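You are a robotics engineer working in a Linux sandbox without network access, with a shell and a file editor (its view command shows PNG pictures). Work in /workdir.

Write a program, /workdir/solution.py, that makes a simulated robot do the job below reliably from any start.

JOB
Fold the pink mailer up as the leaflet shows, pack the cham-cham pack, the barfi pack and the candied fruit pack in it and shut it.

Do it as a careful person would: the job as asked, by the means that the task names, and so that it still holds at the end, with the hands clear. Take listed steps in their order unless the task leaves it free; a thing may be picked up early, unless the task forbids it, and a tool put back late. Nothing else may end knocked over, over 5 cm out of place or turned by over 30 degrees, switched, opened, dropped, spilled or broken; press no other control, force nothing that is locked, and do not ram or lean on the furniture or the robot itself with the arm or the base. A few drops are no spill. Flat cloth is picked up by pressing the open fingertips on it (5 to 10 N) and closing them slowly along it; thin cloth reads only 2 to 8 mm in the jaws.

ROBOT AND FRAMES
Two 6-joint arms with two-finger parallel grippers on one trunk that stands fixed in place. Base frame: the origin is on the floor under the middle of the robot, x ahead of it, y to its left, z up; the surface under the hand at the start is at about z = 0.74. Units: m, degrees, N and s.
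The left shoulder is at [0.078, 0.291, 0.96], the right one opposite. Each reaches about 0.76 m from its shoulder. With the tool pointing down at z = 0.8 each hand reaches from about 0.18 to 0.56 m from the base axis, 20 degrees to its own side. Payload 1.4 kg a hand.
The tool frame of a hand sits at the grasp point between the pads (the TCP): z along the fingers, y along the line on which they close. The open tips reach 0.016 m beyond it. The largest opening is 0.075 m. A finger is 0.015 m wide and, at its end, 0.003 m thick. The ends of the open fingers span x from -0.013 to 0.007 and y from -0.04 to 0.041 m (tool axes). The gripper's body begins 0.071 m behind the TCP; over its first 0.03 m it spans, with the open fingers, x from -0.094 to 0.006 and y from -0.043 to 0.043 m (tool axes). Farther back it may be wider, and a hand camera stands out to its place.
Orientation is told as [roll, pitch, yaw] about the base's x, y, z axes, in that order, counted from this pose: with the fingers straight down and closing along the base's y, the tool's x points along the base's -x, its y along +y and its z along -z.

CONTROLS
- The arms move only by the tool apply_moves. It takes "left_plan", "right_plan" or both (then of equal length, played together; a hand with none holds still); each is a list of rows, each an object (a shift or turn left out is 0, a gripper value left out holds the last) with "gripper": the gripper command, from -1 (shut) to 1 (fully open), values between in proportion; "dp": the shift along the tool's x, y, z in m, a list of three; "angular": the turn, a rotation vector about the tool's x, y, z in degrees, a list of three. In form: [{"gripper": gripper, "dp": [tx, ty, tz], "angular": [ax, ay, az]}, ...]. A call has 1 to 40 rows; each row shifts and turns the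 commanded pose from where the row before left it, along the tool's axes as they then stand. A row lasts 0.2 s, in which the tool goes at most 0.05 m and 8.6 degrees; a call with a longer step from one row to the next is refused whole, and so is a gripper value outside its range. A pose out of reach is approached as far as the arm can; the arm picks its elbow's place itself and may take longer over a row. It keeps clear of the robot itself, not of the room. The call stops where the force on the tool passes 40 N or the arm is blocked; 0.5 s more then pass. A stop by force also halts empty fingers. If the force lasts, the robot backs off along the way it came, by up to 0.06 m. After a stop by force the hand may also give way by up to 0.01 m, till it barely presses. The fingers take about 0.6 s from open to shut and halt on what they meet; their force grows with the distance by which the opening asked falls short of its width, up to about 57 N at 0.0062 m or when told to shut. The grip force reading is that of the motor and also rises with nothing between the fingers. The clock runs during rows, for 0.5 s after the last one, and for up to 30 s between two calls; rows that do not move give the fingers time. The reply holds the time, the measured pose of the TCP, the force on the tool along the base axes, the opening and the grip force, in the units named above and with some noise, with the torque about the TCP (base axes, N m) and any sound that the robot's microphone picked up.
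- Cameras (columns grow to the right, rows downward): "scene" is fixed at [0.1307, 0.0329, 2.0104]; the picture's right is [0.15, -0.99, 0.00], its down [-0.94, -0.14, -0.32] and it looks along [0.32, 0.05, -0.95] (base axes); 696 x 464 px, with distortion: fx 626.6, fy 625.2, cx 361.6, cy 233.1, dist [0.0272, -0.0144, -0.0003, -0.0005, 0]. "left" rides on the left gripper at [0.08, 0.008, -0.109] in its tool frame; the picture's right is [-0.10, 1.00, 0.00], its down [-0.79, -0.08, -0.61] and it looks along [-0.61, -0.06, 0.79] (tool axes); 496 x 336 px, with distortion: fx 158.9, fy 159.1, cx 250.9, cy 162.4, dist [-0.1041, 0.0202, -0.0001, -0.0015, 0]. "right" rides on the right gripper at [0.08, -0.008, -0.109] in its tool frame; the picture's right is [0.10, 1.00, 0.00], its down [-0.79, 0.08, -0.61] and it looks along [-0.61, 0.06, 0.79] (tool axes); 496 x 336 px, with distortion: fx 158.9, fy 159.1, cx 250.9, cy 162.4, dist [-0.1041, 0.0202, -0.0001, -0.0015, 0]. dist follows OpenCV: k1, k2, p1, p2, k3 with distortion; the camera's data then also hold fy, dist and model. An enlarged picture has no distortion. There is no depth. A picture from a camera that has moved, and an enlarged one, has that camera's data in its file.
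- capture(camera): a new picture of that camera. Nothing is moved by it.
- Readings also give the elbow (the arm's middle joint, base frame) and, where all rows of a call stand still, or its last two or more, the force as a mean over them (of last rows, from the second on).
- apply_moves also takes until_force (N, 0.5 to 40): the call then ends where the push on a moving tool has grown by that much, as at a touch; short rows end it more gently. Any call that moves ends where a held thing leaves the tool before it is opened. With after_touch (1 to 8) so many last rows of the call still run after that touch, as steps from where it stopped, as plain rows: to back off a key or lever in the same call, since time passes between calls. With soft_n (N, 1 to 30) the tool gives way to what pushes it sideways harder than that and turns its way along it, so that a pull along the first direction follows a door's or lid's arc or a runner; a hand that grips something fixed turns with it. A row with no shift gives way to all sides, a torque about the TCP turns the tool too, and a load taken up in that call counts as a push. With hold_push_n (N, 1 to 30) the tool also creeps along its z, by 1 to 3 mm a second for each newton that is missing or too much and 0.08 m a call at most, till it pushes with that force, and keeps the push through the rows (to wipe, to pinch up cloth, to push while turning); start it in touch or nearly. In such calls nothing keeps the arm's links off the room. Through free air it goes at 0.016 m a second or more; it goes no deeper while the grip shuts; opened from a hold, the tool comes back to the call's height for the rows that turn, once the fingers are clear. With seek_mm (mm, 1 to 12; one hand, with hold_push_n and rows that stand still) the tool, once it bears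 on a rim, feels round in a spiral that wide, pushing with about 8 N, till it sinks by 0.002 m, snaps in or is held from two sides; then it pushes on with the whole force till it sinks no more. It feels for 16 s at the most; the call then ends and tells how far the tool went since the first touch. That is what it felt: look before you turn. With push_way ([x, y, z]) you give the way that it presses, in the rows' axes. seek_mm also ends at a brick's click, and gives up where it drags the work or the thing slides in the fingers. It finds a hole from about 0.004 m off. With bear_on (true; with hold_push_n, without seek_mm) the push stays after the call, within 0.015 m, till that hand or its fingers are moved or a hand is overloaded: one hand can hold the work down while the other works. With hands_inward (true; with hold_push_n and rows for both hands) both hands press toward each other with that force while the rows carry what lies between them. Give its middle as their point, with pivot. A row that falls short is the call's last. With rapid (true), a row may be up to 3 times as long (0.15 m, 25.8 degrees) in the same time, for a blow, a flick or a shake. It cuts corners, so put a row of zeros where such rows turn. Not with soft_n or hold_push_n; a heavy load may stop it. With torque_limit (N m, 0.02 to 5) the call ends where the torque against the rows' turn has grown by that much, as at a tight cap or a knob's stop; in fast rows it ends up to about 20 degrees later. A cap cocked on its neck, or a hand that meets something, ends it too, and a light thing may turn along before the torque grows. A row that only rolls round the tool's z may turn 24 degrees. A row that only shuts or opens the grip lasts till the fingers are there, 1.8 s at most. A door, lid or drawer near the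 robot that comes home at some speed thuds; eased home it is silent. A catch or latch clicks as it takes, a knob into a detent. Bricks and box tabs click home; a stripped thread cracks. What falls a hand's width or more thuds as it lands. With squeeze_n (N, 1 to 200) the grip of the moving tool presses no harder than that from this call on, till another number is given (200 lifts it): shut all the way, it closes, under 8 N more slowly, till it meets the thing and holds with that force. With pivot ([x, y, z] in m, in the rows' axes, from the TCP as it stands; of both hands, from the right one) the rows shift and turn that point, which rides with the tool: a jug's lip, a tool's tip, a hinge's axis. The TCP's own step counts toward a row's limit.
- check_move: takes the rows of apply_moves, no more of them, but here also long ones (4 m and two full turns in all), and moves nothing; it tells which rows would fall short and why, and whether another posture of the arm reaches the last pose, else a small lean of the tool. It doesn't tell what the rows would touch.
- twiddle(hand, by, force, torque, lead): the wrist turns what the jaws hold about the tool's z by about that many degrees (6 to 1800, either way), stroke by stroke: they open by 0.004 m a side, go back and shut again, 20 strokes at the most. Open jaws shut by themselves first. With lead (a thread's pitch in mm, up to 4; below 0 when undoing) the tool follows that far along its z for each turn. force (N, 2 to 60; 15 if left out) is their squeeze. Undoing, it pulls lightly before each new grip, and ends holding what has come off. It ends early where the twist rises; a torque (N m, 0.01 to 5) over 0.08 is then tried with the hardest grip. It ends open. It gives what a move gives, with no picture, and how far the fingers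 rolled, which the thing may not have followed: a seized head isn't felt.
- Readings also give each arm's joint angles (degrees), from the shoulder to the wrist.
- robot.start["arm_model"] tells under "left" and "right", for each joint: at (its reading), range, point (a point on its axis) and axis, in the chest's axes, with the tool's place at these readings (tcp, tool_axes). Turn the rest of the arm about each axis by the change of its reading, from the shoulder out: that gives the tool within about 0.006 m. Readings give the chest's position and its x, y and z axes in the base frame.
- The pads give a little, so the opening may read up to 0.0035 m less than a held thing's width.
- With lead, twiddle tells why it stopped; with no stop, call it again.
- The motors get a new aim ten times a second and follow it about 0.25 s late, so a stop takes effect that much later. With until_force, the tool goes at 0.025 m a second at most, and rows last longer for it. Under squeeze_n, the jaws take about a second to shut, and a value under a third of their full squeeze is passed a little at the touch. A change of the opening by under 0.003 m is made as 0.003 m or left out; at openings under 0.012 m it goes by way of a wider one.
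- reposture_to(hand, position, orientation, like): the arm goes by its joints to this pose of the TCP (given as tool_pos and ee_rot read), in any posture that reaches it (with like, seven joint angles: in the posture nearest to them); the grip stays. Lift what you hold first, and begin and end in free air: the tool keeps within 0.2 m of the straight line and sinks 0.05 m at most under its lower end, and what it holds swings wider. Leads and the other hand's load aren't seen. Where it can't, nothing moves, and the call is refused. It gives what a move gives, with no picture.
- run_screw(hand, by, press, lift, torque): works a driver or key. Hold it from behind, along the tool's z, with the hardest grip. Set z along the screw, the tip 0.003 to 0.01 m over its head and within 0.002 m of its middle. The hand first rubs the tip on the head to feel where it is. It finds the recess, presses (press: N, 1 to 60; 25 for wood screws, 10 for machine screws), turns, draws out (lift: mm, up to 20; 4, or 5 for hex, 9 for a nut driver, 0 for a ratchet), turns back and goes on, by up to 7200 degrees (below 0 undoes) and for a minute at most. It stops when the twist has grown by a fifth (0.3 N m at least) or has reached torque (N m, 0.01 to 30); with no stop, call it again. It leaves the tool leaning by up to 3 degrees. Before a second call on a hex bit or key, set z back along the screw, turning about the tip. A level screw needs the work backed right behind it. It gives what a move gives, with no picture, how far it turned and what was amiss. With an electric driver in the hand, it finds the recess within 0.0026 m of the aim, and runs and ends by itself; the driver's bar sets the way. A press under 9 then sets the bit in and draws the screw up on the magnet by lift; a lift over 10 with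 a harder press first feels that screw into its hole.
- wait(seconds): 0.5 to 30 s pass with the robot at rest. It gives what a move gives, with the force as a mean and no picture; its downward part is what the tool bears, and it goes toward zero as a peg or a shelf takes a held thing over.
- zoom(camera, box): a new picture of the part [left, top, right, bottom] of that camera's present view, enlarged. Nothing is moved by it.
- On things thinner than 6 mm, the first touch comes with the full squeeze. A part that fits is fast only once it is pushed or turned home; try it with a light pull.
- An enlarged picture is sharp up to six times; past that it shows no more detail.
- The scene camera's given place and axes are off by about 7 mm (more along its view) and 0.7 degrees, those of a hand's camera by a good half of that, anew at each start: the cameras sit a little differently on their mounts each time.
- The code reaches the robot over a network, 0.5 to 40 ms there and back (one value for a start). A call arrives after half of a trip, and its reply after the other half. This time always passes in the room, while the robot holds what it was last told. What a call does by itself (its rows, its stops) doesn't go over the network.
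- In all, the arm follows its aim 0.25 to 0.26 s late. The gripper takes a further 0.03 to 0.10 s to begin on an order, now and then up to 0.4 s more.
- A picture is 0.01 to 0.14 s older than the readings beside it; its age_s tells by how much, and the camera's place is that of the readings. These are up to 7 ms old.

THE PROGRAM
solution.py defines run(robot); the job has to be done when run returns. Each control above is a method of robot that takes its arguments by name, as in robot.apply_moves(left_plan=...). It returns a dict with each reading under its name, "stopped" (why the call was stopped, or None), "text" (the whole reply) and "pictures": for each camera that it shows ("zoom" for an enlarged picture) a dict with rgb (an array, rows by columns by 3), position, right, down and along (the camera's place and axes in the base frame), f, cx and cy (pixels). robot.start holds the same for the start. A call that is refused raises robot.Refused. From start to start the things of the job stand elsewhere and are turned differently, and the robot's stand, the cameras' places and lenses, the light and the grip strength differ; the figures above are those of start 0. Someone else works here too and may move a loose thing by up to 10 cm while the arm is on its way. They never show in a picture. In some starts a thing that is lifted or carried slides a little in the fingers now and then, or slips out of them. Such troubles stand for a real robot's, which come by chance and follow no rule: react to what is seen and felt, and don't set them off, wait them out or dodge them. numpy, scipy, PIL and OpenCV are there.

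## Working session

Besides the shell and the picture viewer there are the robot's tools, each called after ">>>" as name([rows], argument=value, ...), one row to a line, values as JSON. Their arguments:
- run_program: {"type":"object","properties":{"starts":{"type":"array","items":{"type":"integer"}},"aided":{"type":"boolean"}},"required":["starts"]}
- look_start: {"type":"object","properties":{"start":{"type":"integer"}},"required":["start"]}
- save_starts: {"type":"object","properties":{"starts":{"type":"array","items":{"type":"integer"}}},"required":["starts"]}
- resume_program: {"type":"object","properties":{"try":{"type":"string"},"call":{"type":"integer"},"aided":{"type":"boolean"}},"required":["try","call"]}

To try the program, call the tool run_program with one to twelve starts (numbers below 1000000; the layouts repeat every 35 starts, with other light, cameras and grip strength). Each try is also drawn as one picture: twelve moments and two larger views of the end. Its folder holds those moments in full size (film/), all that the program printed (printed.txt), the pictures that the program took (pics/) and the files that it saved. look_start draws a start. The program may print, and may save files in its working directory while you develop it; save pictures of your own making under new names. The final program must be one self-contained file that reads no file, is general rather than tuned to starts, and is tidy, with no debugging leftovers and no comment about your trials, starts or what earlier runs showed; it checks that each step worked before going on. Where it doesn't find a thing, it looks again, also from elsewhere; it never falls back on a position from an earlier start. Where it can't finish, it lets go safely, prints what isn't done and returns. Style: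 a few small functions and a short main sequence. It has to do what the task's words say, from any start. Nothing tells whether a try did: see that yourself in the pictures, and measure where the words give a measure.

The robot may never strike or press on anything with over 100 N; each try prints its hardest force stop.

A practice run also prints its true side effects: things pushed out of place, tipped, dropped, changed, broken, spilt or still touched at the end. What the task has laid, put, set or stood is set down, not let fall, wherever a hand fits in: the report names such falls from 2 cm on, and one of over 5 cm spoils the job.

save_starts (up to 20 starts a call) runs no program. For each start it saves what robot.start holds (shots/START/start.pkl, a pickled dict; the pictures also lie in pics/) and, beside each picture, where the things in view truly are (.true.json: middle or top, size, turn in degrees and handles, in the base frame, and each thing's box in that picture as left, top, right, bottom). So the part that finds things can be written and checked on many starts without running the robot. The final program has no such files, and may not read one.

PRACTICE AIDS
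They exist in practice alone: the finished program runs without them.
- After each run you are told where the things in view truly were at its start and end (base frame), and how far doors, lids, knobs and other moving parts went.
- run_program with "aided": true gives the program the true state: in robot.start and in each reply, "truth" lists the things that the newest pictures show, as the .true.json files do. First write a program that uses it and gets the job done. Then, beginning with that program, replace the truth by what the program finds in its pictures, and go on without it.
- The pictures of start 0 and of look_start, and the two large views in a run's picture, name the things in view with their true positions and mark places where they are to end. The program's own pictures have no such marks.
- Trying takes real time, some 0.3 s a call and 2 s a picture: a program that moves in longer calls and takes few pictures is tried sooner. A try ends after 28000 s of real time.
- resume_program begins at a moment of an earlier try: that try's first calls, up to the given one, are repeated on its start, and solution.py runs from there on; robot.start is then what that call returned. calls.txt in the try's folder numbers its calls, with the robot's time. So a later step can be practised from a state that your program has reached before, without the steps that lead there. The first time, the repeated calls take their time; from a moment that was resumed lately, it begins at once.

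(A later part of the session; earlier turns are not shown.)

```bash
cd /workdir; cat dev/hooks.py dev/side.py; for i in 21 22 23 24 28 29; do echo "#### e$i"; cat dev/e$i.py; done; cat tools/build.sh tools/last.sh tools/off.py
```

```text
# ---- dev hooks
import pickle, json, time, os, builtins, traceback
np.set_printoptions(precision=1, suppress=True, linewidth=200)
_log = open('log.txt', 'w') if 'NOLOG' not in globals() else None
def print(*a, **k):
    builtins.print(*[round(x, 2) if isinstance(x, float) else x for x in a], **k, file=_log, flush=True)
SHORT = {'front wall': 'F', 'back wall': 'B', 'lid': 'L', 'tuck flap': 'T'}
for _s in ('left', 'right'):
    for _n, _k in (('front ear', 'fe'), ('back ear', 'be'), ('lid wing', 'w'), ('outer wall', 'o'), ('wall top', 't'), ('inner wall', 'i')):
        SHORT[f'{_s} {_n}'] = _s[0] + _k
class Spy:
    """counts calls, keeps truth"""
    def __init__(s, robot, n=0):
        s._r = robot; s.start = robot.start; s.Refused = robot.Refused; s.n = n; s.truth = {}; s.fresh = {}; s.clock = 0; s.note(robot.start)
    def note(s, r):
        s.fresh = {t['name'].replace('pink mailer ', ''): t for t in r.get('truth') or []}; s.truth.update(s.fresh)
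        s.clock = r.get('clock', s.clock)
        if r.get('stopped'): print('  STOP', s.n, r['stopped'][:160])
        for line in r.get('text', '').split('\n'):
            if any(w in line.lower() for w in ('sound', 'click', 'thud', 'short', 'heard')): print('  TEXT', s.n, line[:200])
    def __getattr__(s, name):
        if name.startswith('_'): raise AttributeError(name)
        def f(**k):
            s.n += 1
            r = getattr(s._r, name)(**k); s.note(r); return r
        return f
def tr(rig):
    f = rig.robot.fresh; m = f.get('pink mailer')
    return (f"[{m['centre'][0]*1000:.0f} {m['centre'][1]*1000:.0f} {m['centre'][2]*1000:.0f} y{m['yaw']:.0f} t{m['tilt']}] " if m else '') + ' '.join(f"{SHORT[n]}{t['now']:.0f}" for n, t in sorted(f.items()) if n in SHORT and abs(t['now']) > 0.6)
def st(rig, tag='', box=None, hands=None):
    out = f'#{rig.robot.n} {tag} '
    for h in hands or rig.hands:
        p = h.tips()[:3, 3]; e = p - h.tips(h.goal)[:3, 3]
        if box is not None: p = place(inverse(box), p); e = e @ box[:3, :3]
        out += f'{h.name[0]}{p} e{e} r{gap(h.tips(), h.tips(h.goal))[1]:.1f} w{h.width:.0f} '
    print(out + tr(rig))
def save(rig, tag, *more):
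    more = [('box', m.frame, m.angles) if isinstance(m, Box) else m for m in more]
    r = rig.robot; rig.robot = None; rp = rig.reply; rig.reply = None
    pickle.dump((r.n, r.truth, [dict(h.__dict__) for h in rig.hands], {k: v for k, v in rig.__dict__.items() if k not in ('left', 'right', 'hands')}, more), open(f'ck_{tag}.pkl', 'wb'))
    rig.robot = r; rig.reply = rp
    print('CHECKPOINT', tag, 'call', r.n, 't', r.clock)
def load(robot, path):
    n, truth, hs, d, more = pickle.load(open('/workdir/runs/' + path, 'rb'))
    rig = Rig.__new__(Rig); rig.__dict__.update(d); rig.hands = (Hand.__new__(Hand), Hand.__new__(Hand))
    for h, v in zip(rig.hands, hs): h.load = np.zeros(6); h.opening = 37.5*(v.get('grip',0)+1); h.__dict__.update(v)
    rig.left, rig.right = rig.hands; rig.robot = Spy(robot, n); rig.robot.truth = truth
    return (rig, *[Box(m[1], m[2]) if isinstance(m, tuple) else m for m in more])
def run(robot):
    t0 = time.time()
    try: exp(robot)
    except Exception: print(traceback.format_exc())
    print('real', time.time() - t0, 'cpu', time.process_time())
def tilt(deg, az):
    return -Z*np.cos(np.radians(deg)) + heading(az)*np.sin(np.radians(deg))
def lower(p, fingers, cam, w):
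    T = aim(p, fingers, cam)
    return T @ pose(np.sign(T[2, 1]) * w / 2 * Y)
def true_frame(rig, B0=None):
    m = rig.robot.truth['pink mailer']
    return on_table(m['centre'][0]*1000, m['centre'][1]*1000, m['yaw'])
def refit(rig, B):
    seen = locate_camera(rig.view(None, place(B, [0, 60, 0]), 270), B)
    M = rig.scene @ inverse(seen) @ B
    ray = unit(M[:3, 3] - rig.scene[:3, 3])
    p = M[:3, 3] + ray * (TABLE - M[2, 3]) / ray[2]
    return on_table(p[0], p[1], angle_of(M))
NAMES = {'front wall': 'front', 'back wall': 'back', 'lid': 'lid', 'tuck flap': 'flap'}
for _s, _k in (('left', -1), ('right', 1)):
    for _n, _m in (('front ear', 'front ear'), ('back ear', 'back ear'), ('lid wing', 'wing'), ('outer wall', 'outer'), ('wall top', 'top'), ('inner wall', 'inner')):
        NAMES[f'{_s} {_n}'] = (_m, _k)
def tbox(rig, shift=(-6.5, 0.5)):
    """true box in the calibrated frame of start 34"""
    t, f = rig.robot.truth, rig.robot.fresh
    m = t['pink mailer']; yaw = [m['yaw']]
    for n, off in (('back wall', 0), ('front wall', 180), ('right outer wall', -90), ('left outer wall', 90)):
        if n in f and 'pink mailer' in f: yaw.append(m['yaw'] + wrap(np.degrees(np.arctan2(f[n]['axis'][1], f[n]['axis'][0])) - off - m['yaw']))
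    return Box(on_table(m['centre'][0]*1000 + shift[0], m['centre'][1]*1000 + shift[1], np.mean(yaw)), {NAMES[n]: v['now'] for n, v in t.items() if n in NAMES})
def tab(rig, tag, s, F=None):
    b=tbox(rig); p=place(inverse(b.frame),b.at([s*212.3,0,1.5],('inner',s))); h=rig.right if s>0 else rig.left
    print(f'#{rig.robot.n}',tag,[b.angles[n,s] for n in('outer','top','inner')],f'tab u{s*p[0]:.2f} z{p[2]:.2f} w{h.width:.1f}',place(inverse(b.frame),h.tips()[:3,3]))
def polar(centre, r, a):
    return np.array(centre) + r*np.array([np.cos(np.radians(a)), np.sin(np.radians(a))])
def side_roll(rig, F, s, h, o, A, back=33, v=-6):
    W=lambda x: F[:3,:3]@np.asarray(x,float)
    def station(p, out, force=(0,0), opening=0):
        T=lean(F,[s*p[0],v,p[1]],s,out,back)
        return T@pose([5,0,0])@pose(np.sign(T[:3,1]@W(s*X))*opening/2*Y), W([s*force[0],0,force[1]]), opening
    def held(roll, press=0):
        return turn_about(place(F,[-s*88,0,0]), W(-s*roll*Y))@A, -press*Z
    def lifting(a, push):
        d=max(a,67)
        p=polar(polar((88.3,1.5),122,a),-17,d); p=polar(p,5,d-90)
        return station(p,np.interp(a,[60,95],[32,22]),polar(polar((0,0),push,a+90),-np.interp(a,[20,60],[2.5,0]),a))
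    def topping(a,push,opening=0,out=15):
        return station(polar(polar((86.5,60),45,a),3.5,a-90),out,polar((0,0),push,a+90),opening)
    def tucking(a,push,out):
        p=polar(polar((82,59.5),42,a),1.5,a-90)
        return station(p,out,polar((0,0),push,a+90),(96-p[0]))
    rig.move({o:held(8),h:station((228,40),32)},step=15,rest=1)
    rig.move({h:[station((222,16),32),station((200,14),32)]},step=12); st(rig,'under',F,[h])
    rig.move({o:held(0,5),h:lifting(17,1.5)},step=8)
    rig.move({h:[lifting(*a) for a in[(25,2),(35,1.5),(50,1.2),(65,1.2),(80,1.2),(92,1.2)]]},step=12); st(rig,'raised',F)
    rig.move({h:[topping(100,3,0,20),topping(115,4.5,0,18),topping(135,3),topping(135,3,45),topping(150,2.5,52,12),topping(165,2.5,56,10),topping(180,2.5,58,10)]},step=6); st(rig,'180',F)
    rig.move({h:[tucking(*a) for a in[(190,3,10),(205,3,10),(220,2.5,8),(235,2.5,6),(250,2.5,3),(258,2.5,0)]]},step=5,rest=1); st(rig,'tucked',F,[h])
    T=lean(F,[s*85,v,14],s,0,back)@pose([5,0,0])
    rig.move({h:T},grip={h:0},rest=4); st(rig,'squeezed',F,[h])
    rig.move({h:(T,-10*Z)},rest=1)
    rig.move({h:(T,-10*Z)},grip={h:14},rest=2); st(rig,'eased',F,[h])
    rig.move({h:[(T,(),14),(T,(),30),T@pose(-65*Z),lean(F,[s*120,-45,95],s,5,30)]},grip={h:30},free=True); st(rig,'off',F,[h])
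def click(rig,F,s,h):
    P=lean(F,[s*83.5,-20,61],s,0,2,s*X)
    rig.move({h:[lean(F,[s*100,-45,90],s,0,2,s*X),raised(P,20)]},grip={h:0},free=True)
    rig.move({h:[P,(P,-20*Z)]},step=8,rest=2); st(rig,'clicked',F,[h])
    rig.move({h:[P,raised(P,20),lean(F,[s*100,-45,90],s,0,2,s*X)]},step=15); st(rig,'off',F)
#### e21
def exp(robot):
    rig,B=load(robot,'008_start34/ck_cal.pkl'); L,R=rig.hands
    G=on_table(430,0,-90)
    b=Box(B)
    for i in range(1):
        drag(rig,b.frame,G,{L:(-120,0),R:(120,0)}); st(rig,'drag',G); b=tbox(rig); print(b.frame[:3,3],angle_of(b.frame))
    rig.move({L:ready(L),R:ready(R)},free=True); W=b.way
    pry(rig,R,b.at([45,-109.3,0]),W(-Y),W(X),12,press_n=22,roll=27,squeeze=14,shove=6)
    b=tbox(rig); W=b.way; save(rig,'pry1',b)
    pry(rig,R,b.at([45,-109.3,0]),W(-Y),W(X),15,press_n=22,roll=35,squeeze=14,shove=5)
    b=tbox(rig); W=b.way; B=b.frame; save(rig,'pry2',b)
    a0=b.angles['front']
    f=lambda p,a: by_pad(lean(B,p,1,25,np.interp(a,[30,100],[28,5]),X),W(-Y),26)
    p0=place(inverse(B),b.at([45,-109.3,0],'front')); z0=max(p0[2]-12,2)
    rig.move({R:f(p0+[0,-12,25],0)},grip={R:26},free=True)
    H=lowest(lean(B,[-50,15,3],-1,25,8))
    press(rig,L,H,16)
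    rig.move({R:[f([45,p0[1]-10,z0],0),(f([45,p0[1]+6,z0],0),W([0,2,0]))]},step=8); st(rig,'before',B)
    for angles,r in (([a0+5,a0+15,50],49),([55,70,85],47),([100,115,130,145,155],45)):
        rig.move({R:swing(b,'front',(45,-51.5-r),f,angles,2.5,3)},step=8); st(rig,f'{angles[-1]}',B,[R])
    rig.robot.wait(seconds=8)
    rig.move({R:swing(b,'front',(45,-51.5-45),f,[140,120,100,80])},step=12); st(rig,'back',B)
    let_go(rig,R,40); let_go(rig,L,80); st(rig,'front done',B)
    b=tbox(rig); save(rig,'front',b)
#### e22
def exp(robot):
    rig,b=load(robot,'033_start34/ck_pry2.pkl'); L,R=rig.hands
    W=b.way; B=b.frame; a0=b.angles['front']; U=18
    f=lambda p,a: by_pad(lean(B,p,1,33,np.interp(a,[30,100],[27,10]),X),W(-Y),26)
    p0=place(inverse(B),b.at([U,-109.3,0],'front')); z0=max(p0[2]-12,2)
    H=lowest(lean(B,[-30,16,3],-1,32,0))
    rig.move({R:f(p0+[0,-12,25],0),L:raised(H,60)},grip={R:26,L:0},free=True)
    press(rig,L,H,16)
    rig.move({R:[f([U,p0[1]-10,z0],0),(f([U,p0[1]+6,z0],0),W([0,2,0]))]},step=8); st(rig,'before',B)
    def both(path): return {R:path,L:[(H,-16*Z-F*[1,1,0]) for T,F in path]}
    for angles,r in (([a0+5,a0+15,50],47),([55,70,85],47),([97],47),([109],47),([121],47),([133],47),([145],47),([157],47)):
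        rig.move(both(swing(b,'front',(U,-51.5-r),f,angles,3.5,2)),step=6); st(rig,f'{angles[-1]}',B)
    rig.robot.wait(seconds=8)
    rig.move(both(swing(b,'front',(U,-51.5-44),f,[140,120,100,80])),step=12); st(rig,'back',B)
    let_go(rig,R,40); let_go(rig,L,80); st(rig,'front done',B)
    b=tbox(rig); save(rig,'front',b)
#### e23
def exp(robot):
    rig,b=load(robot,'035_start34/ck_front.pkl'); L,R=rig.hands
    g=lambda F,z: lean(F,[35,-55,z],1,10,4,X)
    rig.move({R:g(b.frame,80),L:ready(L)},grip={R:45},free=True); rig.move({R:g(b.frame,35)},step=12); rig.move({R:g(b.frame,35)},grip={R:0},rest=3)
    G=on_table(380,0,-90)
    rig.move({R:g(G,35)},step=10,rest=1); rig.move({R:g(G,35)},grip={R:45},rest=2); rig.move({R:g(G,85)},free=True); st(rig,'carried',G)
    b=tbox(rig)
    for s,h,o in((1,R,L),(-1,L,R)):
        pry(rig,h,b.at([s*133.5,74,0]),b.way(s*X),b.way(-Y),10,roll=26,shove=2); b=tbox(rig)
        E=('back ear',s); B=b.frame; W=b.way
        f=lambda p,a: by_pad(lean(B,p,s,np.clip(60-a*0.5,12,36),5),W(s*X),26)
        H=lowest(lean(B,[-s*35,80,3],-s,22,5))
        rig.move({h:f([s*145,74,40],0),o:raised(H,70)},grip={o:0,h:26},step=30,free=True)
        press(rig,o,H,10)
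        def both(path): return {h:path,o:[(H,-10*Z-F*[1,1,0]) for T,F in path]}
        rig.move({h:[f([s*141,74,1.5],0),(f([s*127,74,1.5],0),W([-2.5*s,0,0]))]},step=8); st(rig,'under',B,[h])
        rig.move(both(swing(b,E,(s*(85+39),74),f,[12,24,36,50,70,90,110,130,145,157],1.5,2)),step=8); st(rig,'over',B)
        rig.robot.wait(seconds=8)
        rig.move(both(swing(b,E,(s*(85+39),74),f,[140,120,100,82])),step=12)
        rig.move({k:[k.tips(k.goal),raised(k.tips(k.goal),50),raised(k.tips(k.goal),80)] for k in rig.hands},step=15); st(rig,'done',B); b=tbox(rig)
        rig.move({k:ready(k) for k in rig.hands},step=35,free=True)
    b=tbox(rig); save(rig,'bears',b)
    for s,h,o in((1,R,L),(-1,L,R)):
        E=('front ear',s); B=b.frame
        H=lowest(lean(B,[-s*130,10,3],-s,15,0))
        def G(a,up=0): return raised(b.bent({E:a,'front':88}).panel(E)@aim([s*119,-76,1.5],Y,-s*X),up)
        rig.move({h:G(8,45),o:raised(H,80)},grip={o:0,h:40},step=30,free=True)
        press(rig,o,H,10)
        rig.move({h:G(8)},step=12); rig.move({h:G(8)},grip={h:0},rest=3); st(rig,'grip',B)
        for aa in ((20,40,60,80),(100,120,140,160)):
            rig.move({h:[G(a) for a in aa]},step=8,rest=1); st(rig,str(aa[-1]),B)
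        rig.robot.wait(seconds=8)
        rig.move({h:[G(a) for a in(140,120,97)]},step=12); rig.move({h:G(97)},grip={h:25},rest=2)
        rig.move({k:[k.tips(k.goal),raised(k.tips(k.goal),50),raised(k.tips(k.goal),80)] for k in rig.hands},step=15); st(rig,'done',B); b=tbox(rig)
        rig.move({k:ready(k) for k in rig.hands},step=35,free=True)
    b=tbox(rig); rig.view(R); rig.view(L); rig.view(None,place(B,[0,60,0]),270)
    save(rig,'ears',b)
#### e24
def exp(robot):
    rig,b=load(robot,'036_start34/ck_ears.pkl'); L,R=rig.hands
    F=b.frame; W=b.way
    def ear(s,al,psi,along,out,up=0):
        p=place(inverse(F)@b.bent({'back':al}).panel('back'),[s*85,51.5+along,out+1.5]); return lean(F,p,s,0,psi)@pose(-up*Z)
    def loaded(T,al,M,P=5):
        c=b.at([0,51.5,1.5]); f=-P*Z; tq=(np.cross(c-T[:3,3],f)@W(X)+M)*W(X)
        return T,np.r_[f,tq/1000]
    rig.move({L:ear(-1,0,0,24,28,40)},grip={L:36},free=True); rig.move({L:ear(-1,0,0,24,28)},step=12); rig.move({L:ear(-1,0,0,24,28)},grip={L:0},rest=3); st(rig,'gripL',F,[L])
    rig.move({L:[loaded(ear(-1,a,a,24,28),a,M) for a,M in((10,250),(20,350),(30,250),(45,180))]},step=7,rest=1); st(rig,'45',F,[L])
    rig.move({R:ear(1,45,8,30,33,45)},grip={R:36},free=True); rig.move({R:ear(1,45,8,30,33)},step=12); rig.move({R:ear(1,45,8,30,33)},grip={R:0},rest=3); st(rig,'gripR',F)
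    rig.move({L:ear(-1,45,45,24,28),R:loaded(ear(1,45,8,30,33),45,170)},grip={L:36},rest=1); rig.move({L:ear(-1,45,45,24,28,40)}); 
    rig.move({L:lean(F,[-130,-10,110],-1,10,35)},free=True); st(rig,'Loff',F)
    rig.move({R:[loaded(ear(1,a,a-37,30,33),a,170) for a in(55,65,75,85,90)]},step=7,rest=1); st(rig,'90',F)
    save(rig,'back90',b)
    A=lean(F,[-85,10,18],-1,0,42)
    rig.move({L:A@pose(-55*Z)},grip={L:36},free=True); rig.move({L:A},step=12); rig.move({L:A},grip={L:0},rest=3); st(rig,'gripA',F)
    T=R.tips(R.goal); rig.move({R:T},grip={R:25},rest=2); rig.move({R:[T@pose(-45*Z),lean(F,[200,-8,90],1,30,33)]},free=True); st(rig,'Roff',F)
    rig.view(R); rig.view(None,place(F,[0,60,0]),270)
    save(rig,'held',b)
#### e28
def exp(robot):
    rig,b=load(robot,'037_start34/ck_held.pkl'); L,R=rig.hands
    F=b.frame; A=L.tips(L.goal)
    side_roll(rig,F,1,R,L,A); rig.view(R)
    rig.move({L:A},grip={L:30},rest=2); rig.move({L:[A@pose(-55*Z),lean(F,[-200,-8,90],-1,30,33)]},free=True); st(rig,'Loff',F)
    F=tbox(rig).frame
    click(rig,F,1,R)
    F=tbox(rig).frame
    A=lean(F,[85,10,18],1,0,42)
    rig.move({R:[lean(F,[100,-45,85],1,5,35),A@pose(-65*Z)]},grip={R:36},free=True); rig.move({R:A},step=12); rig.move({R:A},grip={R:0},rest=3); st(rig,'gripA',F)
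    save(rig,'held2',F)
    side_roll(rig,F,-1,L,R,A)
    rig.move({R:A},grip={R:30},rest=2); rig.move({R:[A@pose(-65*Z),ready(R)]},free=True); st(rig,'done',F)
    click(rig,tbox(rig).frame,-1,L)
    rig.move({L:ready(L)},free=True)
    rig.view(R); rig.view(L)
    save(rig,'sides',tbox(rig))
#### e29
def exp(robot):
    rig,F=load(robot,'039_start34/ck_tucked.pkl'); L,R=rig.hands; h,o,s,v,back=R,L,1,-6,33
    W=lambda x: F[:3,:3]@np.asarray(x,float)
    T=lean(F,[s*84,v,16],s,0,back)@pose([5,0,0])
    rig.move({h:T},rest=1); tab(rig,'start',s)
    rig.move({h:T},grip={h:14},rest=2); tab(rig,'14',s)
    for f in (2,4,6,8):
        rig.move({h:[(T,W([s*(f-1),0,0])),(T,W([s*f,0,0]))]},rest=1); tab(rig,f'push {f}',s)
    for f in (4,2,0,-2):
        rig.move({h:[(T,W([s*(f+1),0,0])),(T,W([s*f,0,0]))]},rest=1); tab(rig,f'push {f}',s)
    rig.move({h:T},grip={h:0},rest=4); tab(rig,'shut',s)
    for w in (4,7.5,11,14,25):
        rig.move({h:T},grip={h:w},rest=2); tab(rig,f'w {w}',s)
#!/bin/bash
# build.sh <exp files>: dev build
cd /workdir; cat src/*.py dev/hooks.py "$@" > solution.py; python3 -m py_compile solution.py
#!/bin/bash
# last.sh [cols width first]: log of the last run and a montage of its pictures
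cd /workdir; R=$(ls -d runs/* | tail -1); echo $R; cat $R/log.txt
[ -n "$1" ] && python3 tools/mm.py view/a.jpg $1 $2 $(ls $R/pics/*.png | grep -v '/000_' | tail -n ${3:-12})
exit 0
# offline: exec sources, load a checkpoint without robot
NOLOG=1
import glob
exec(''.join(open(f).read() for f in sorted(glob.glob('/workdir/src/*.py')))+open('/workdir/dev/hooks.py').read())
del print
class Dummy:
    start={}; Refused=Exception
def offline(path='008_start34/ck_cal.pkl'): return load(Dummy(),path)
def _seg(a,b,n): return np.linspace(a,b,n)
def hand_points(w):
    P=[];tag=[]
    def add(p,t): p=np.reshape(p,(-1,3)); P.append(p); tag.extend([t]*len(p))
    for s in(1,-1):
        for z in np.arange(0,-69,-4.):
            rear=np.interp(-z,[0,50,61,68],[-5.5,-52,-70,-95]); th=np.interp(-z,[0,25,68],[2.5,6.5,24])
            for x in np.linspace(6.3,rear,int((6.3-rear)/8)+2):
                f=1 if x>-15 else 0.5
                add([[x,s*w/2,z],[x,s*(w/2+th*f),z]],'tip' if z>-13 else 'finger')
    g=lambda xs,ys,zs: np.stack(np.meshgrid(xs,ys,zs),-1)
    add(g(_seg(-96,6.5,9),_seg(-w/2-36,w/2+36,8),[-68,-78]),'carriage')
    add(g(_seg(-96,6.5,9),_seg(-42,42,7),[-78,-102]),'body')
    for z in range(-110,-200,-15): add([[-44+29*np.cos(a),29*np.sin(a),z] for a in np.arange(0,6.28,.6)],'motor')
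    add(g(_seg(-15,80,9),[0],[-138]),'stick'); add(g([72,102],[-20,20],[-122,-150]),'camera')
    return np.vstack(P),np.array(tag)
def arm_points(h,q,w):
    P,t=hand_points(w); P=place(h.tips(q),P)
    _,pts,ax=h.chain(q+h.offsets); pts=place(h.base,pts); S=[];sph=np.array([[1,0,0],[-1,0,0],[0,1,0],[0,-1,0],[0,0,1],[0,0,-1]])
    for c,r in [(pts[4]+ax[4]*d,32) for d in(-60,-30,0,25)]+[(pts[3],38)]+[(p,32) for p in _seg(pts[3],pts[2],7)]: S.append(c+r*sph)
    S=np.vstack(S); return np.vstack([P,S]),np.r_[t,['wrist']*len(S)]
def panel_gap(box,name,P):
    l=place(inverse(box.panel(name)),P); o=PANELS[name][3]; a,b=o,np.roll(o,-1,0); d=b-a
    t=np.clip(((l[:,None,:2]-a)*d).sum(-1)/(d*d).sum(-1),0,1); e=np.linalg.norm(l[:,None,:2]-a-t[...,None]*d,axis=-1).min(1)*~inside(o,l)
    return np.hypot(e,np.maximum(abs(l[:,2]-1.5)-1.5,0))
from scipy.spatial import cKDTree
def check(tag,box,items,skip=(),near=8):
    """items: {hand:(pose,w)}"""
    out=f'{tag}:'; A={}
    for h,(T,w) in items.items():
        h.range[2,0]=18
        q,m=h.joints_for(T,h.goal)
        if m>1: q,m=min((h.joints_for(T,s) for s in(h.zero,np.array([0,30,100,0,90,0.]))),key=lambda r:r[1])
        if m<1: h.goal=q
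        P,t=A[h]=arm_points(h,q,w); out+=f' {h.name[0]}{q.round().astype(int).tolist()}'+(f' MISS{m:.0f}' if m>1 else '')
        body=t!='tip'; z=P[body,2]-TABLE; i=z.argmin()
        if t[body][i]!='finger' and z[i]<40: out+=f' table:{t[body][i]}{z[i]:.0f}'
        mid=(abs(P[:,1])<260)&(P[:,2]<1000)
        if P[mid,0].min()<190: out+=f' trunk x{P[mid,0].min():.0f}'
        for n in PANELS:
            if n in skip: continue
            d=panel_gap(box,n,P[body]); i=d.argmin()
            if d[i]<near: out+=f' {n}:{t[body][i]}{d[i]:.0f}'
    if len(A)==2:
        (P,t),(Q,u)=A.values(); d,j=cKDTree(Q).query(P); i=d.argmin(); out+=f' hands {t[i]}/{u[j[i]]} {d[i]:.0f}'
    print(out.replace("'",''))
```

View /workdir/start0/pics/000_scene.png

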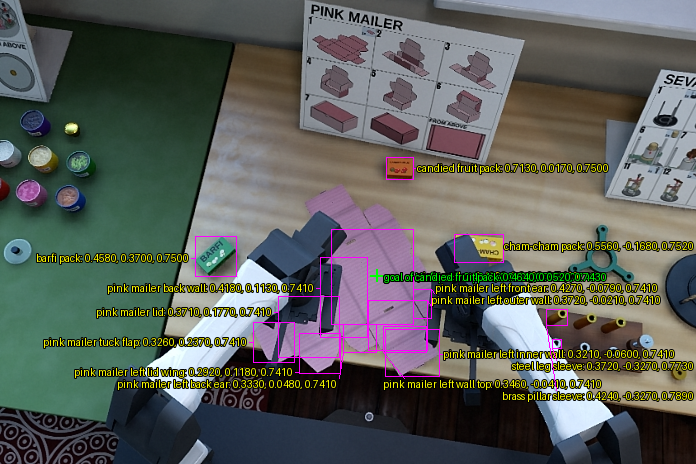

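```bash
cd /workdir; for r in 038 039 040 041 042 043 044; do echo "== $r"; cut -c1-230 runs/${r}_start34/log.txt | head -24; done
```

```text
== 038
#144 tilted l[-88.9   8.4  17.6] e[-1.4 -1.6 -0.6] r0.7 w2 r[227.2 -11.7  36.9] e[ 0.5 -1.4 -1. ] r0.4 w0 [388 6 753 y-90 t7] B89 F84 lbe90 lfe90 lw1 lo6 lt1
#145 under r[201.1 -12.8  11.2] e[ 2.4 -2.4 -0.8] r0.8 w0 [388 7 753 y-90 t7] B89 F84 lbe90 lfe90 lw1 lo6 lt1
#146 flat l[-88.6   6.1  14.7] e[-3.6 -3.9 -3.3] r1.0 w2 r[195.1 -12.6  22. ] e[-6.6 -2.2  4.5] r1.8 w0 [388 9 741 y-90 t0] B89 F84 lbe91 lfe91 lw1 lo1 lt1 ri6 ro12 rt7
#147 (50, 1.2) l[-88.5   6.2  14.8] e[-3.5 -3.8 -3.2] r1.0 w2 r[160.7 -11.9  75.6] e[-2.7 -1.5  0.3] r0.9 w0 [388 9 741 y-90 t0] B89 F84 lbe91 lfe91 lw1 lo1 lt1 ri8 ro40 rt10
#148 (92, 1.2) l[-88.4   6.2  14.8] e[-3.4 -3.8 -3.2] r1.0 w2 r[ 85.1 -10.4 105.9] e[-3.6 -0.1  1.7] r0.9 w0 [388 9 741 y-90 t0] B89 lbe91 lfe91 lo1 lt1 rbe90 rfe91 ri6 ro88 rt7
#149 135 l[-88.4   6.2  14.7] e[-3.4 -3.8 -3.3] r1.0 w2 r[ 50.4 -12.6  91.5] e[-6.  -2.4 -0.3] r1.4 w0 [387 9 741 y-90 t0] lbe91 lfe91 lo1 lt1 rbe91 rfe91 ri13 ro90 rt43
#150 180 l[-88.3   6.3  14.8] e[-3.3 -3.7 -3.2] r0.9 w2 r[ 67.9 -13.6  53.3] e[-1.7 -3.4 -2.5] r0.9 w59 [387 9 741 y-90 t0] F84 lbe91 lfe91 lo1 lt1 rbe91 rfe93 ri14 ro87 rt89
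#151 (205, 4.5, 10) l[-88.2   6.3  14.8] e[-3.2 -3.7 -3.2] r0.9 w2 r[ 79.2 -17.6  26.7] e[10.4 -7.4 -9.2] r2.8 w54 [387 9 741 y-90 t0] B89 F84 lbe91 lfe91 lo1 lt1 rbe90 rfe89 ri50 ro88 rt92
#152 (235, 2.5, 6) l[-87.6   5.9  14.5] e[-2.6 -4.1 -3.5] r0.9 w2 r[ 80.8 -15.8  16.5] e[ 4.8 -5.6 -4.7] r1.8 w40 [387 8 741 y-90 t0] B89 F84 lbe91 lfe91 lo1 lt1 rbe90 rfe90 ri67 ro89 rt92
#153 (260, 2.5, 0) l[-85.4   5.   14.7] e[-0.4 -5.  -3.3] r0.9 w2 r[ 83.3 -12.9  16.7] e[-1.3 -2.7  1. ] r0.6 w24 [389 4 741 y-89 t0] F84 lbe89 lfe88 lo1 lt1 rbe89 rfe89 ri72 ro89 rt91
#155 squeezed l[-87.1   5.3  14.5] e[-2.1 -4.7 -3.5] r0.9 w2 r[ 86.  -12.4  16.9] e[ 1.  -2.2  2.6] r0.6 w9 [389 6 741 y-89 t0] F84 lbe89 lfe89 lo1 lt1 rbe90 rfe90 ri112 ro90 rt68
#156 opened l[-87.    5.4  14.6] e[-2.  -4.6 -3.4] r0.9 w2 r[ 84.2 -12.   14.2] e[-0.8 -1.8 -0.1] r0.5 w30 [389 6 741 y-89 t0] F84 lbe89 lfe89 lo1 lt1 rbe89 rfe89 ri96 ro89 rt72
#157 off l[-86.3   5.6  14.7] e[-1.3 -4.4 -3.3] r0.8 w2 r[159.5  -8.3 109.8] e[-0.5 -2.3 -0.2] r0.4 w30 [386 7 741 y-91 t0] B90 F84 lbe91 lfe91 lw1 lo1 lt1 ri58 rt52
CHECKPOINT side1 call 158 t 310.9
real 66.72 cpu 1.13
== 039
#144 tilted l[-88.9   8.3  17.5] e[-1.4 -1.7 -0.8] r0.6 w2 r[227.3 -11.5  37.4] e[ 0.6 -1.1 -0.6] r0.5 w0 [388 6 753 y-90 t7] B89 F84 lbe90 lfe90 lw1 lo6 lt1
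#145 under r[200.8 -13.1  10.7] e[ 2.1 -2.8 -1.3] r0.9 w0 [388 7 753 y-90 t7] B89 F84 lbe90 lfe90 lw1 lo6 lt1
#146 flat l[-88.3   5.8  14.8] e[-3.3 -4.2 -3.2] r1.0 w2 r[194.8 -14.7  21.1] e[-6.8 -4.3  3.6] r1.9 w0 [387 9 741 y-90 t0] B89 F84 lbe91 lfe91 lw1 lo1 lt1 rfe91 ri6 ro12 rt7
#147 (50, 1.2) l[-88.2   5.9  14.7] e[-3.2 -4.1 -3.3] r1.0 w2 r[160.6 -13.5  74.9] e[-2.8 -3.2 -0.4] r1.0 w0 [387 9 741 y-90 t0] B89 F84 lbe91 lfe91 lw1 lo1 lt1 rfe91 ri9 ro40 rt10
#148 (92, 1.2) l[-88.1   5.9  14.7] e[-3.1 -4.1 -3.3] r1.0 w2 r[ 85.3 -10.7 105.5] e[-3.4 -0.4  1.2] r0.7 w0 [387 9 741 y-90 t0] B89 lbe91 lfe91 lo1 lt1 rbe90 rfe91 ri6 ro88 rt7
#149 135 l[-88.1   6.   14.7] e[-3.1 -4.  -3.3] r1.0 w2 r[ 51.3 -12.7  91.9] e[-5.2 -2.5  0.1] r1.3 w0 [387 9 741 y-90 t0] B89 lbe91 lfe91 lo1 lt1 rbe91 rfe91 ri13 ro90 rt42
#150 180 l[-88.1   6.1  14.7] e[-3.1 -3.9 -3.3] r1.0 w2 r[ 68.4 -13.6  52.8] e[-1.2 -3.4 -3. ] r1.1 w59 [387 9 741 y-90 t0] B89 F84 lbe91 lfe91 lo1 lt1 rbe91 rfe91 ri13 ro87 rt90
#151 (205, 4.5, 10) l[-88.    6.1  14.7] e[-3.  -3.9 -3.3] r1.0 w2 r[ 78.2 -17.4  28. ] e[ 9.4 -7.2 -7.9] r2.3 w54 [387 9 741 y-90 t0] B89 F84 lbe91 lfe91 lw1 lo1 lt1 rbe91 rfe89 ri48 ro88 rt92
#152 (235, 2.5, 6) l[-87.9   5.7  14.8] e[-2.9 -4.3 -3.2] r0.9 w2 r[ 81.1 -15.9  16.9] e[ 5.1 -5.7 -4.3] r1.8 w40 [387 8 741 y-90 t0] B89 F84 lbe91 lfe91 lo1 lt1 rbe90 rfe90 ri67 ro89 rt92
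#153 (260, 2.5, 0) l[-86.1   5.4  14.7] e[-1.1 -4.6 -3.3] r0.9 w2 r[ 82.5 -13.   16.6] e[-2.1 -2.8  1. ] r0.8 w24 [388 5 741 y-89 t0] F84 lbe89 lfe89 lw1 lo1 lt1 rbe89 rfe89 ri73 ro89 rt91
CHECKPOINT tucked call 153 t 305.8
#154 squeezed r[ 80.2 -12.9  17.8] e[-4.8 -2.7  0.6] r1.0 w24 [388 5 741 y-89 t0] F84 lbe89 lfe89 lw1 lo1 lt1 rbe89 rfe89 ri73 ro89 rt90
#157 press8 r[ 80.6 -14.3  15.2] e[-4.4 -4.1  1. ] r1.1 w24 [388 5 741 y-89 t0] B89 F84 lbe89 lfe89 lw1 lo1 lt1 rfe89 ri73 ro89 rt90
#158 press16 r[ 79.9 -17.4  11.1] e[-5.1 -7.2 -3.2] r1.7 w24 [388 5 741 y-89 t0] B89 F84 lbe89 lfe89 lw1 lo1 lt1 rfe89 ri75 ro90 rt89
#160 opened l[-86.    5.5  14.7] e[-1.  -4.5 -3.3] r0.9 w2 r[ 79.8 -12.7  14. ] e[-5.2 -2.5 -0.3] r0.9 w30 [388 5 741 y-89 t0] B89 F84 lbe89 lfe89 lw1 lo1 lt1 rfe89 ri74 ro89 rt87
CHECKPOINT side1 call 162 t 315.1
real 83.27 cpu 1.08
== 040
#155 squeezed 16 30.2 r[ 86.1 -14.   17.9] e[ 1.1 -3.8 -1.4] r1.1 w9 [388 6 742 y-89 t0] F84 lbe90 lfe90 lw1 lo1 lt1 rbe90 rfe90 ri109 ro90 rt71
#156 squeezed 25 29.3 r[ 86.2 -13.8  18.1] e[ 1.2 -3.6 -1.2] r1.1 w9 [388 6 742 y-90 t0] F84 lbe90 lfe90 lw1 lo1 lt1 rbe90 rfe90 ri110 ro90 rt71
#157 squeezed 200 28.8 r[ 86.2 -13.8  18.1] e[ 1.2 -3.6 -1.2] r1.1 w9 [388 5 742 y-90 t0] F84 lbe90 lfe90 lw1 lo1 lt1 rbe90 rfe90 ri110 ro90 rt71
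#158 press 200 15 29.3 r[ 85.4 -18.6  14.5] e[ 0.4 -8.4 -1.7] r1.7 w9 [388 6 741 y-90 t0] F84 lbe90 lfe90 lw1 lo1 lt1 rbe90 rfe90 ri109 ro90 rt71
#159 press 20 15 28.9 r[ 85.4 -18.5  14.4] e[ 0.4 -8.3 -1.8] r1.7 w9 [388 6 741 y-90 t0] F84 lbe90 lfe90 lw1 lo1 lt1 rbe90 rfe90 ri109 ro90 rt71
  TEXT 160 right hand out of reach, approached as far as the arm can: row 2 (row 2: the arm would meet the robot's body; short by 0.003 m and 1.0 degrees)
#160 press 20 25 29.3 r[ 86.2 -20.2  13.1] e[0. 0. 0.] r0.0 w9 [388 6 741 y-90 t0] F84 lbe90 lfe90 lw1 lo1 lt1 rbe90 rfe90 ri109 ro90 rt71
  TEXT 161 right hand out of reach, approached as far as the arm can: row 1 (row 1: the arm would meet the robot's body; short by 0.007 m and 1.0 degrees)
#161 press 10 25 29.0 r[ 87.5 -20.2  12.9] e[0. 0. 0.] r0.0 w9 [388 6 741 y-90 t0] F84 lbe90 lfe90 lw1 lo1 lt1 rbe90 rfe90 ri109 ro90 rt71
  TEXT 162 right hand out of reach, approached as far as the arm can: row 1 (row 1: the arm would meet the robot's body; short by 0.007 m and 1.0 degrees)
#162 press 5 20 29.4 r[ 87.5 -20.2  12.8] e[0. 0. 0.] r0.0 w9 [388 6 741 y-90 t0] F84 lbe90 lfe90 lw1 lo1 lt1 rbe90 rfe90 ri109 ro90 rt72
  STOP 166 stopped in row 1 (right hand): the force on the tool passed its limit at 71 N (the readings are from after the stop); the commanded pose is now the measured one
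#166 opened l[-85.8   7.3  16. ] e[0. 0. 0.] r0.0 w2 r[ 94.  -16.   10.4] e[0. 0. 0.] r0.0 w26 [388 6 742 y-90 t0] B89 F83 lbe90 lfe90 lw1 lo1 lt1 rfe90 ri106 ro90 rt74
real 43.86 cpu 0.83
== 041
  STOP 153 stopped in row 1 (right hand): the force on the tool passed its limit at 71 N (the readings are from after the stop); the commanded pose is now the measured one
#167 off l[-85.6   6.9  15.8] e[ 0.3 -0.2 -0.2] r0.1 w2 r[117.3  -7.5 106.4] e[-2.7 -1.5 -3.6] r1.3 w36 [388 5 742 y-90 t0] B89 lbe90 lfe90 lw1 lo1 lt1 rfe90 ri105 ro90 rt74
#169 Loff l[-19.  -10.9  88.4] e[ 1.  -0.9 -1.6] r0.4 w30 r[117.5  -7.5 106.3] e[-2.5 -1.5 -3.7] r1.2 w36 [386 4 741 y-90 t0] B81 F83 lbe90 lfe90 lw1 rfe89 ri105 ro90 rt74
CHECKPOINT half call 173 t 332.0
#175 press 3 r[86.9 -8.4 66.3] e[ 2.9 -4.2  7. ] r1.2 w0 [386 4 741 y-90 t0] B81 F83 lfe90 rbe90 rfe90 ri104 ro90 rt75
#176 press 8 r[86.5 -9.3 65.2] e[ 2.5 -5.1  5.9] r1.2 w0 [386 4 741 y-90 t0] B82 F83 lfe90 rbe90 rfe90 ri101 ro90 rt78
  TEXT 177 heard: click
#177 press 14 r[ 86.  -10.5  63.5] e[ 2.  -6.3  4.3] r1.3 w0 [386 4 741 y-90 t0] B82 F88 lfe90 rbe90 rfe90 ri97 ro90 rt82
#178 press 20 r[ 89.1 -15.1  57. ] e[  5.1 -10.9  -2.3] r2.7 w0 [386 4 741 y-90 t0] B83 F88 lfe90 rbe90 rfe90 ri92 ro90 rt88
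#179 off l[-223.9  -51.3  173.7] e[0.6 2.2 3.7] r0.7 w75 r[ 83.5  -3.  109.1] e[-0.5  1.2 -0.2] r0.8 w0 [388 5 741 y-90 t0] B87 F88 lw1 rbe90 rfe89 ri90 ro90 rt89
CHECKPOINT side1 call 184 t 351.4
real 40.48 cpu 0.95
== 042
#145 under r[200.4 -12.3  10.2] e[ 1.6 -1.9 -1.8] r0.7 w0 [388 7 753 y-90 t7] B89 F84 lbe90 lfe90 lw1 lo6
#147 raised l[-88.7   6.6  14.6] e[-3.7 -3.4 -3.4] r1.0 w2 r[ 85.3  -9.7 105.5] e[-3.3  0.6  1.3] r0.9 w0 [387 9 741 y-90 t0] B89 F84 lbe91 lfe92 lo1 rbe90 rfe91 ri6 ro87 rt7
#148 180 l[-88.6   6.7  14.7] e[-3.6 -3.3 -3.4] r1.0 w2 r[ 66.9 -13.4  53. ] e[-2.7 -3.2 -2.8] r1.0 w59 [387 10 741 y-91 t0] B89 F84 lbe92 lfe92 lo1 rbe92 rfe91 ri13 ro88 rt90
#149 tucked r[81.7 -9.9 18.3] e[-2.2  0.3  2.3] r0.3 w24 [388 5 741 y-90 t0] F84 lbe90 lfe90 lw1 lo1 rbe90 rfe90 ri71 ro89 rt92
#150 squeezed r[85.4 -9.3 17.6] e[0.4 0.8 6.3] r0.8 w9 [388 8 741 y-90 t0] B89 F84 lbe91 lfe91 lo1 rbe90 rfe90 ri108 ro90 rt72
#151 pressed r[ 84.3 -12.   15.8] e[-0.7 -1.8  4.5] r0.3 w9 [388 8 741 y-90 t0] B89 F84 lbe91 lfe91 lo1 rbe90 rfe90 ri109 ro90 rt72
#152 eased r[ 86.  -19.1   6.6] e[ 1.  -9.  -4.6] r2.1 w14 [388 8 741 y-90 t0] B89 F83 lbe91 lfe91 lo1 rbe90 rfe90 ri106 ro90 rt73
#153 opened r[ 93.2 -16.9   9.1] e[ 8.2 -6.7 -2.2] r2.2 w30 [388 8 741 y-90 t0] B89 F83 lbe91 lfe91 lo1 rbe90 rfe90 ri105 ro90 rt74
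  TEXT 154 right hand out of reach, approached as far as the arm can: row 16 (row 16: the arm would meet the other arm; short by 0.002 m and 7.0 degrees)
#154 off r[116.3   1.   98.5] e[28.   8.4  9.6] r12.5 w30 [394 19 741 y-88 t0] B89 F83 lbe93 lfe93 lo1 rfe90 ri104 ro90 rt75
  TEXT 155 right hand out of reach, approached as far as the arm can: row 1 (row 1: the arm would meet the other arm; short by 0.001 m and 7.0 degrees)
  TEXT 156 right hand out of reach, approached as far as the arm can: row 1 (row 1: the arm would meet the other arm; short by 0.007 m and 5.0 degrees)
#156 clicked r[ 89.4 -10.5  89.8] e[ 3.3 -2.8  8.5] r18.3 w0 [395 13 741 y-87 t0] B89 lbe90 lfe90 lo1 rbe90 rfe90 ri104 ro90 rt75
#157 off l[-91.8   8.   14.6] e[-6.8 -2.  -3.4] r2.4 w2 r[ 92.  -10.1 119.8] e[ 5.8 -2.4  8.4] r18.0 w0 [394 12 741 y-87 t0] B89 F83 lbe90 lfe90 lw1 lo1 rfe90 ri104 rt75
#159 Loff l[-200.8   -8.2   89. ] e[-0.8 -0.2 -1. ] r0.2 w30 r[ 98.  -18.8 120. ] e[ 5.5 -2.5  8.7] r18.0 w0 [393 12 741 y-87 t0] lfe90 lw1 rbe90 rfe89 ri104 ro90 rt75
#162 gripA l[-200.7   -7.1   89.3] e[-0.7 -0.1 -0.7] r0.2 w30 r[88.9 10.6 26.2] e[3.9 0.6 8.2] r15.5 w9 [416 14 747 y-102 t4] B81 F83 L-1 rbe90 rfe89 ri106 ro90 rt75
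CHECKPOINT held2 call 162 t 328.0
#164 under l[-199.3  -12.7   11. ] e[-0.6 -2.4 -1. ] r0.4 w0 [414 12 759 y-102 t11] B81 F83 rbe89 rfe89 ri106 ro90 rt75
#166 raised l[-81.9  -9.4 107.3] e[6.7 0.9 3. ] r1.7 w0 r[85.8  6.8 24.4] e[ 0.8 -3.2  6.4] r15.1 w9 [415 14 746 y-102 t3] B81 F83 lbe90 lfe90 rbe89 rfe89 ri105 ro90 rt75
#167 180 l[-70.7 -14.1  52.5] e[-1.1 -3.9 -3.3] r1.0 w56 r[86.1  6.7 24.3] e[ 1.1 -3.3  6.3] r14.8 w9 [414 13 745 y-102 t3] B81 F83 lbe90 lfe90 rbe89 rfe89 ri106 ro90 rt75
#168 tucked l[-84.    6.3  28. ] e[-0.1 16.5 12. ] r4.6 w24 [411 13 742 y-101 t1] B81 F82 lbe90 lfe92 rbe89 rfe89 ri106 ro90 rt74
#169 squeezed l[-90.8   9.3  27.9] e[-5.8 19.5 16.6] r5.2 w3 [410 9 741 y-100 t0] B81 F82 lbe90 lfe75 rbe89 rfe89 ri106 ro90 rt74
  TEXT 170 left hand out of reach, approached as far as the arm can: row 1 (row 1: the arm would meet the other arm; short by 0.012 m and 2.0 degrees)
#170 pressed l[-90.8   9.3  27.9] e[-5.8 19.5 16.6] r5.2 w3 [410 9 741 y-100 t0] B81 F82 lbe90 lfe75 rbe89 rfe89 ri106 ro90 rt74
== 043
#145 under r[201.1 -12.8  11.2] e[ 2.4 -2.4 -0.8] r0.8 w0 [388 7 753 y-90 t7] B89 F84 lbe90 lfe90 lw1 lo6 lt1
#147 raised l[-88.9   6.1  14.8] e[-3.9 -3.9 -3.2] r1.1 w2 r[ 85.8  -9.7 104.7] e[-2.8  0.5  0.5] r0.8 w0 [388 9 741 y-90 t0] B89 lbe90 lfe90 lo1 lt1 rbe90 rfe91 ri6 ro87 rt7
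#148 180 l[-88.8   6.3  14.8] e[-3.8 -3.7 -3.2] r1.0 w2 r[ 66.4 -13.5  53.4] e[-3.2 -3.3 -2.4] r1.1 w56 [388 10 741 y-90 t0] B89 F84 lbe91 lfe91 lo1 lt1 rbe91 rfe91 ri13 ro87 rt90
#149 tucked r[ 81.4 -11.   17.6] e[-2.5 -0.8  1.6] r0.4 w24 [389 6 741 y-89 t0] F84 lbe89 lfe89 lw1 lo1 lt1 rbe90 rfe90 ri72 ro89 rt91
#150 squeezed r[85.  -9.9 17. ] e[0.  0.3 5.7] r0.9 w9 [389 8 741 y-89 t0] F84 lbe90 lfe90 lw1 lo1 lt1 rbe90 rfe90 ri111 ro90 rt69
#152 eased r[ 83.7 -17.3   7.1] e[-1.3 -7.1 -4.2] r1.6 w14 [388 8 741 y-89 t0] F84 lbe90 lfe90 lw1 lo1 lt1 rbe89 rfe89 ri105 ro90 rt70
#153 off r[117.4 -43.2  97.6] e[-2.6  1.8  2.6] r0.6 w30 [385 7 741 y-91 t0] B90 F84 lbe91 lfe92 lw1 lo1 lt1 rfe88 ri61 ro51 rt50
#156 Loff l[-201.8   -7.7   90.3] e[-1.8  0.3  0.3] r0.5 w30 r[117.7 -43.2  97.5] e[-2.3  1.8  2.5] r0.5 w30 [384 7 741 y-91 t0] F84 lbe91 lfe92 lt1 rbe89 rfe88 ri61 ro51 rt50
#158 clicked r[ 73.9 -22.   60. ] e[-9.6 -2.  -1. ] r2.5 w0 [384 7 741 y-91 t0] B38 F85 lbe91 lfe92 lt1 rbe99 rfe107 ri73 ro58 rt46
#159 off l[-199.7   -5.2   90.1] e[-1.8  0.6  0.1] r0.4 w30 r[ 99.5 -46.3  90.7] e[-0.5 -1.3  0.7] r0.2 w0 [384 7 741 y-91 t0] B38 F84 lbe91 lfe92 lt1 rbe95 rfe92 ri61 ro51 rt47
#162 gripA l[-199.7   -5.1   90.3] e[-1.8  0.7  0.3] r0.5 w30 r[84.3 14.5 22. ] e[-0.7  4.5  4. ] r1.1 w2 [408 76 748 y-91 t4] F72 lbe91 lfe91 li-1 lt-1 rbe95 rfe73 ri50 ro4 rt41
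CHECKPOINT held2 call 162 t 330.6
#164 under l[-212.5    0.8   13.3] e[-13.8  11.2   1.3] r3.7 w0 [414 67 742 y-93 t0] F72 lbe91 lfe91 li11 lo4 lt13 rbe95 rfe73 ri48 rt36
#166 raised l[-83.1  -9.7 107.8] e[5.5 0.6 3.6] r1.4 w0 r[93.1 13.1 20.2] e[8.1 3.1 2.2] r2.4 w2 [413 64 746 y-93 t3] B39 F72 lbe91 lfe91 lo2 lt2 rbe95 rfe73 ri59 ro3 rt34
#167 180 l[-73.8 -19.4  47.8] e[-4.3 -9.2 -8. ] r2.4 w59 r[93.  13.1 20.2] e[8.  3.1 2.2] r2.5 w2 [412 64 746 y-93 t3] B39 F71 lbe91 lfe91 lo3 lt2 rbe95 rfe73 ri60 ro3 rt33
#168 tucked l[-97.1 -16.2  11.9] e[-13.2  -6.   -4.1] r3.2 w24 [412 65 744 y-92 t2] B39 F59 lbe91 lfe91 lo6 lt2 rbe95 rfe73 ri60 ro2 rt33
#169 squeezed l[-90.5 -12.6  10.2] e[-5.5 -2.4 -1.1] r1.5 w0 [412 65 743 y-92 t1] B39 F61 lbe91 lfe91 lo7 lt2 rbe95 rfe73 ri60 ro1 rt33
#171 eased l[-94.7 -16.2   6. ] e[-9.7 -6.  -5.3] r2.6 w14 [412 65 742 y-92 t0] B39 F61 lbe91 lfe91 lo10 lt3 rbe95 rfe73 ri60 rt32
#172 off l[-117.1  -42.5   98.3] e[2.9 2.5 3.3] r1.0 w30 [411 65 746 y-92 t3] F67 lbe91 lfe91 lo2 lt2 rbe95 rfe73 ri62 ro3 rt31
#174 done l[-117.6  -42.4   98.1] e[2.4 2.6 3.1] r1.0 w30 r[237.8 -42.7 169.9] e[-0.6  0.1 -0.1] r0.2 w30 [411 65 747 y-92 t3] B39 F68 lbe91 lfe91 li2 lo2 lt2 rbe95 rfe73 ri60 ro12
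#176 clicked l[-83.2 -30.6  38.7] e[  0.3 -10.6 -22.3] r2.4 w0 [381 64 741 y-95 t0] B39 F93 lbe91 lfe91 li2 lw1 lo9 lt3 rbe95 rfe72
#177 off l[-100.9  -45.6   89.6] e[-0.9 -0.6 -0.4] r0.1 w0 r[297.9 -62.3 170.2] e[-0.2  0.7  0.2] r0.2 w30 [381 63 746 y-95 t3] B39 F84 lbe91 lfe87 li2 lw1 lo3 lt2 rfe73 ri60
CHECKPOINT sides call 180 t 370.6
real 156.24 cpu 1.27
== 044
#154 start [89.1, 90.2, 73.2] tab u64.64 z3.31 w23.8 [ 79.8 -12.6  16.7]
#155 14 [90.1, 71.1, 102.8] tab u75.58 z3.02 w14.5 [ 84.  -13.3  17. ]
#156 push 2 [89.5, 71.7, 102.7] tab u76.09 z3.02 w14.3 [ 85.9 -12.7  16.6]
#157 push 4 [89.5, 71.7, 102.7] tab u76.09 z3.02 w14.3 [ 87.1 -12.8  16.2]
#158 push 6 [89.5, 71.4, 103.3] tab u76.41 z3.03 w14.5 [ 88.4 -13.1  16.2]
#159 push 8 [89.5, 71.2, 103.7] tab u76.62 z3.03 w14.5 [ 88.9 -14.1  15.7]
#160 push 4 [89.6, 71.1, 103.9] tab u76.73 z3.01 w14.5 [ 87.2 -12.8  16.3]
#161 push 2 [89.7, 70.9, 104.1] tab u76.73 z3.01 w14.3 [ 86.4 -12.5  16.2]
#162 push 0 [89.8, 70.7, 104.3] tab u76.74 z3.01 w14.3 [ 84.1 -13.1  16.4]
#163 push -2 [90.1, 70.4, 104.6] tab u76.74 z2.99 w14.3 [ 82.9 -13.1  16.5]
#164 shut [90.4, 71.3, 108.9] tab u82.06 z2.64 w8.8 [ 86.5 -12.8  16. ]
#165 w 4 [90.4, 71.3, 108.9] tab u82.06 z2.64 w8.8 [ 86.4 -12.8  16. ]
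#166 w 7.5 [90.4, 71.4, 108.7] tab u81.95 z2.62 w9.5 [ 86.6 -12.6  16. ]
#167 w 11 [89.7, 70.9, 107.9] tab u80.64 z2.78 w12.1 [ 86.8 -11.2  14.8]
#168 w 14 [89.8, 69.6, 109.0] tab u80.49 z2.92 w14.3 [ 85.7 -11.9  14.5]
#169 w 25 [89.8, 69.6, 108.9] tab u80.38 z2.92 w25.3 [ 85.8 -12.8  12.5]
real 55.04 cpu 0.72
```

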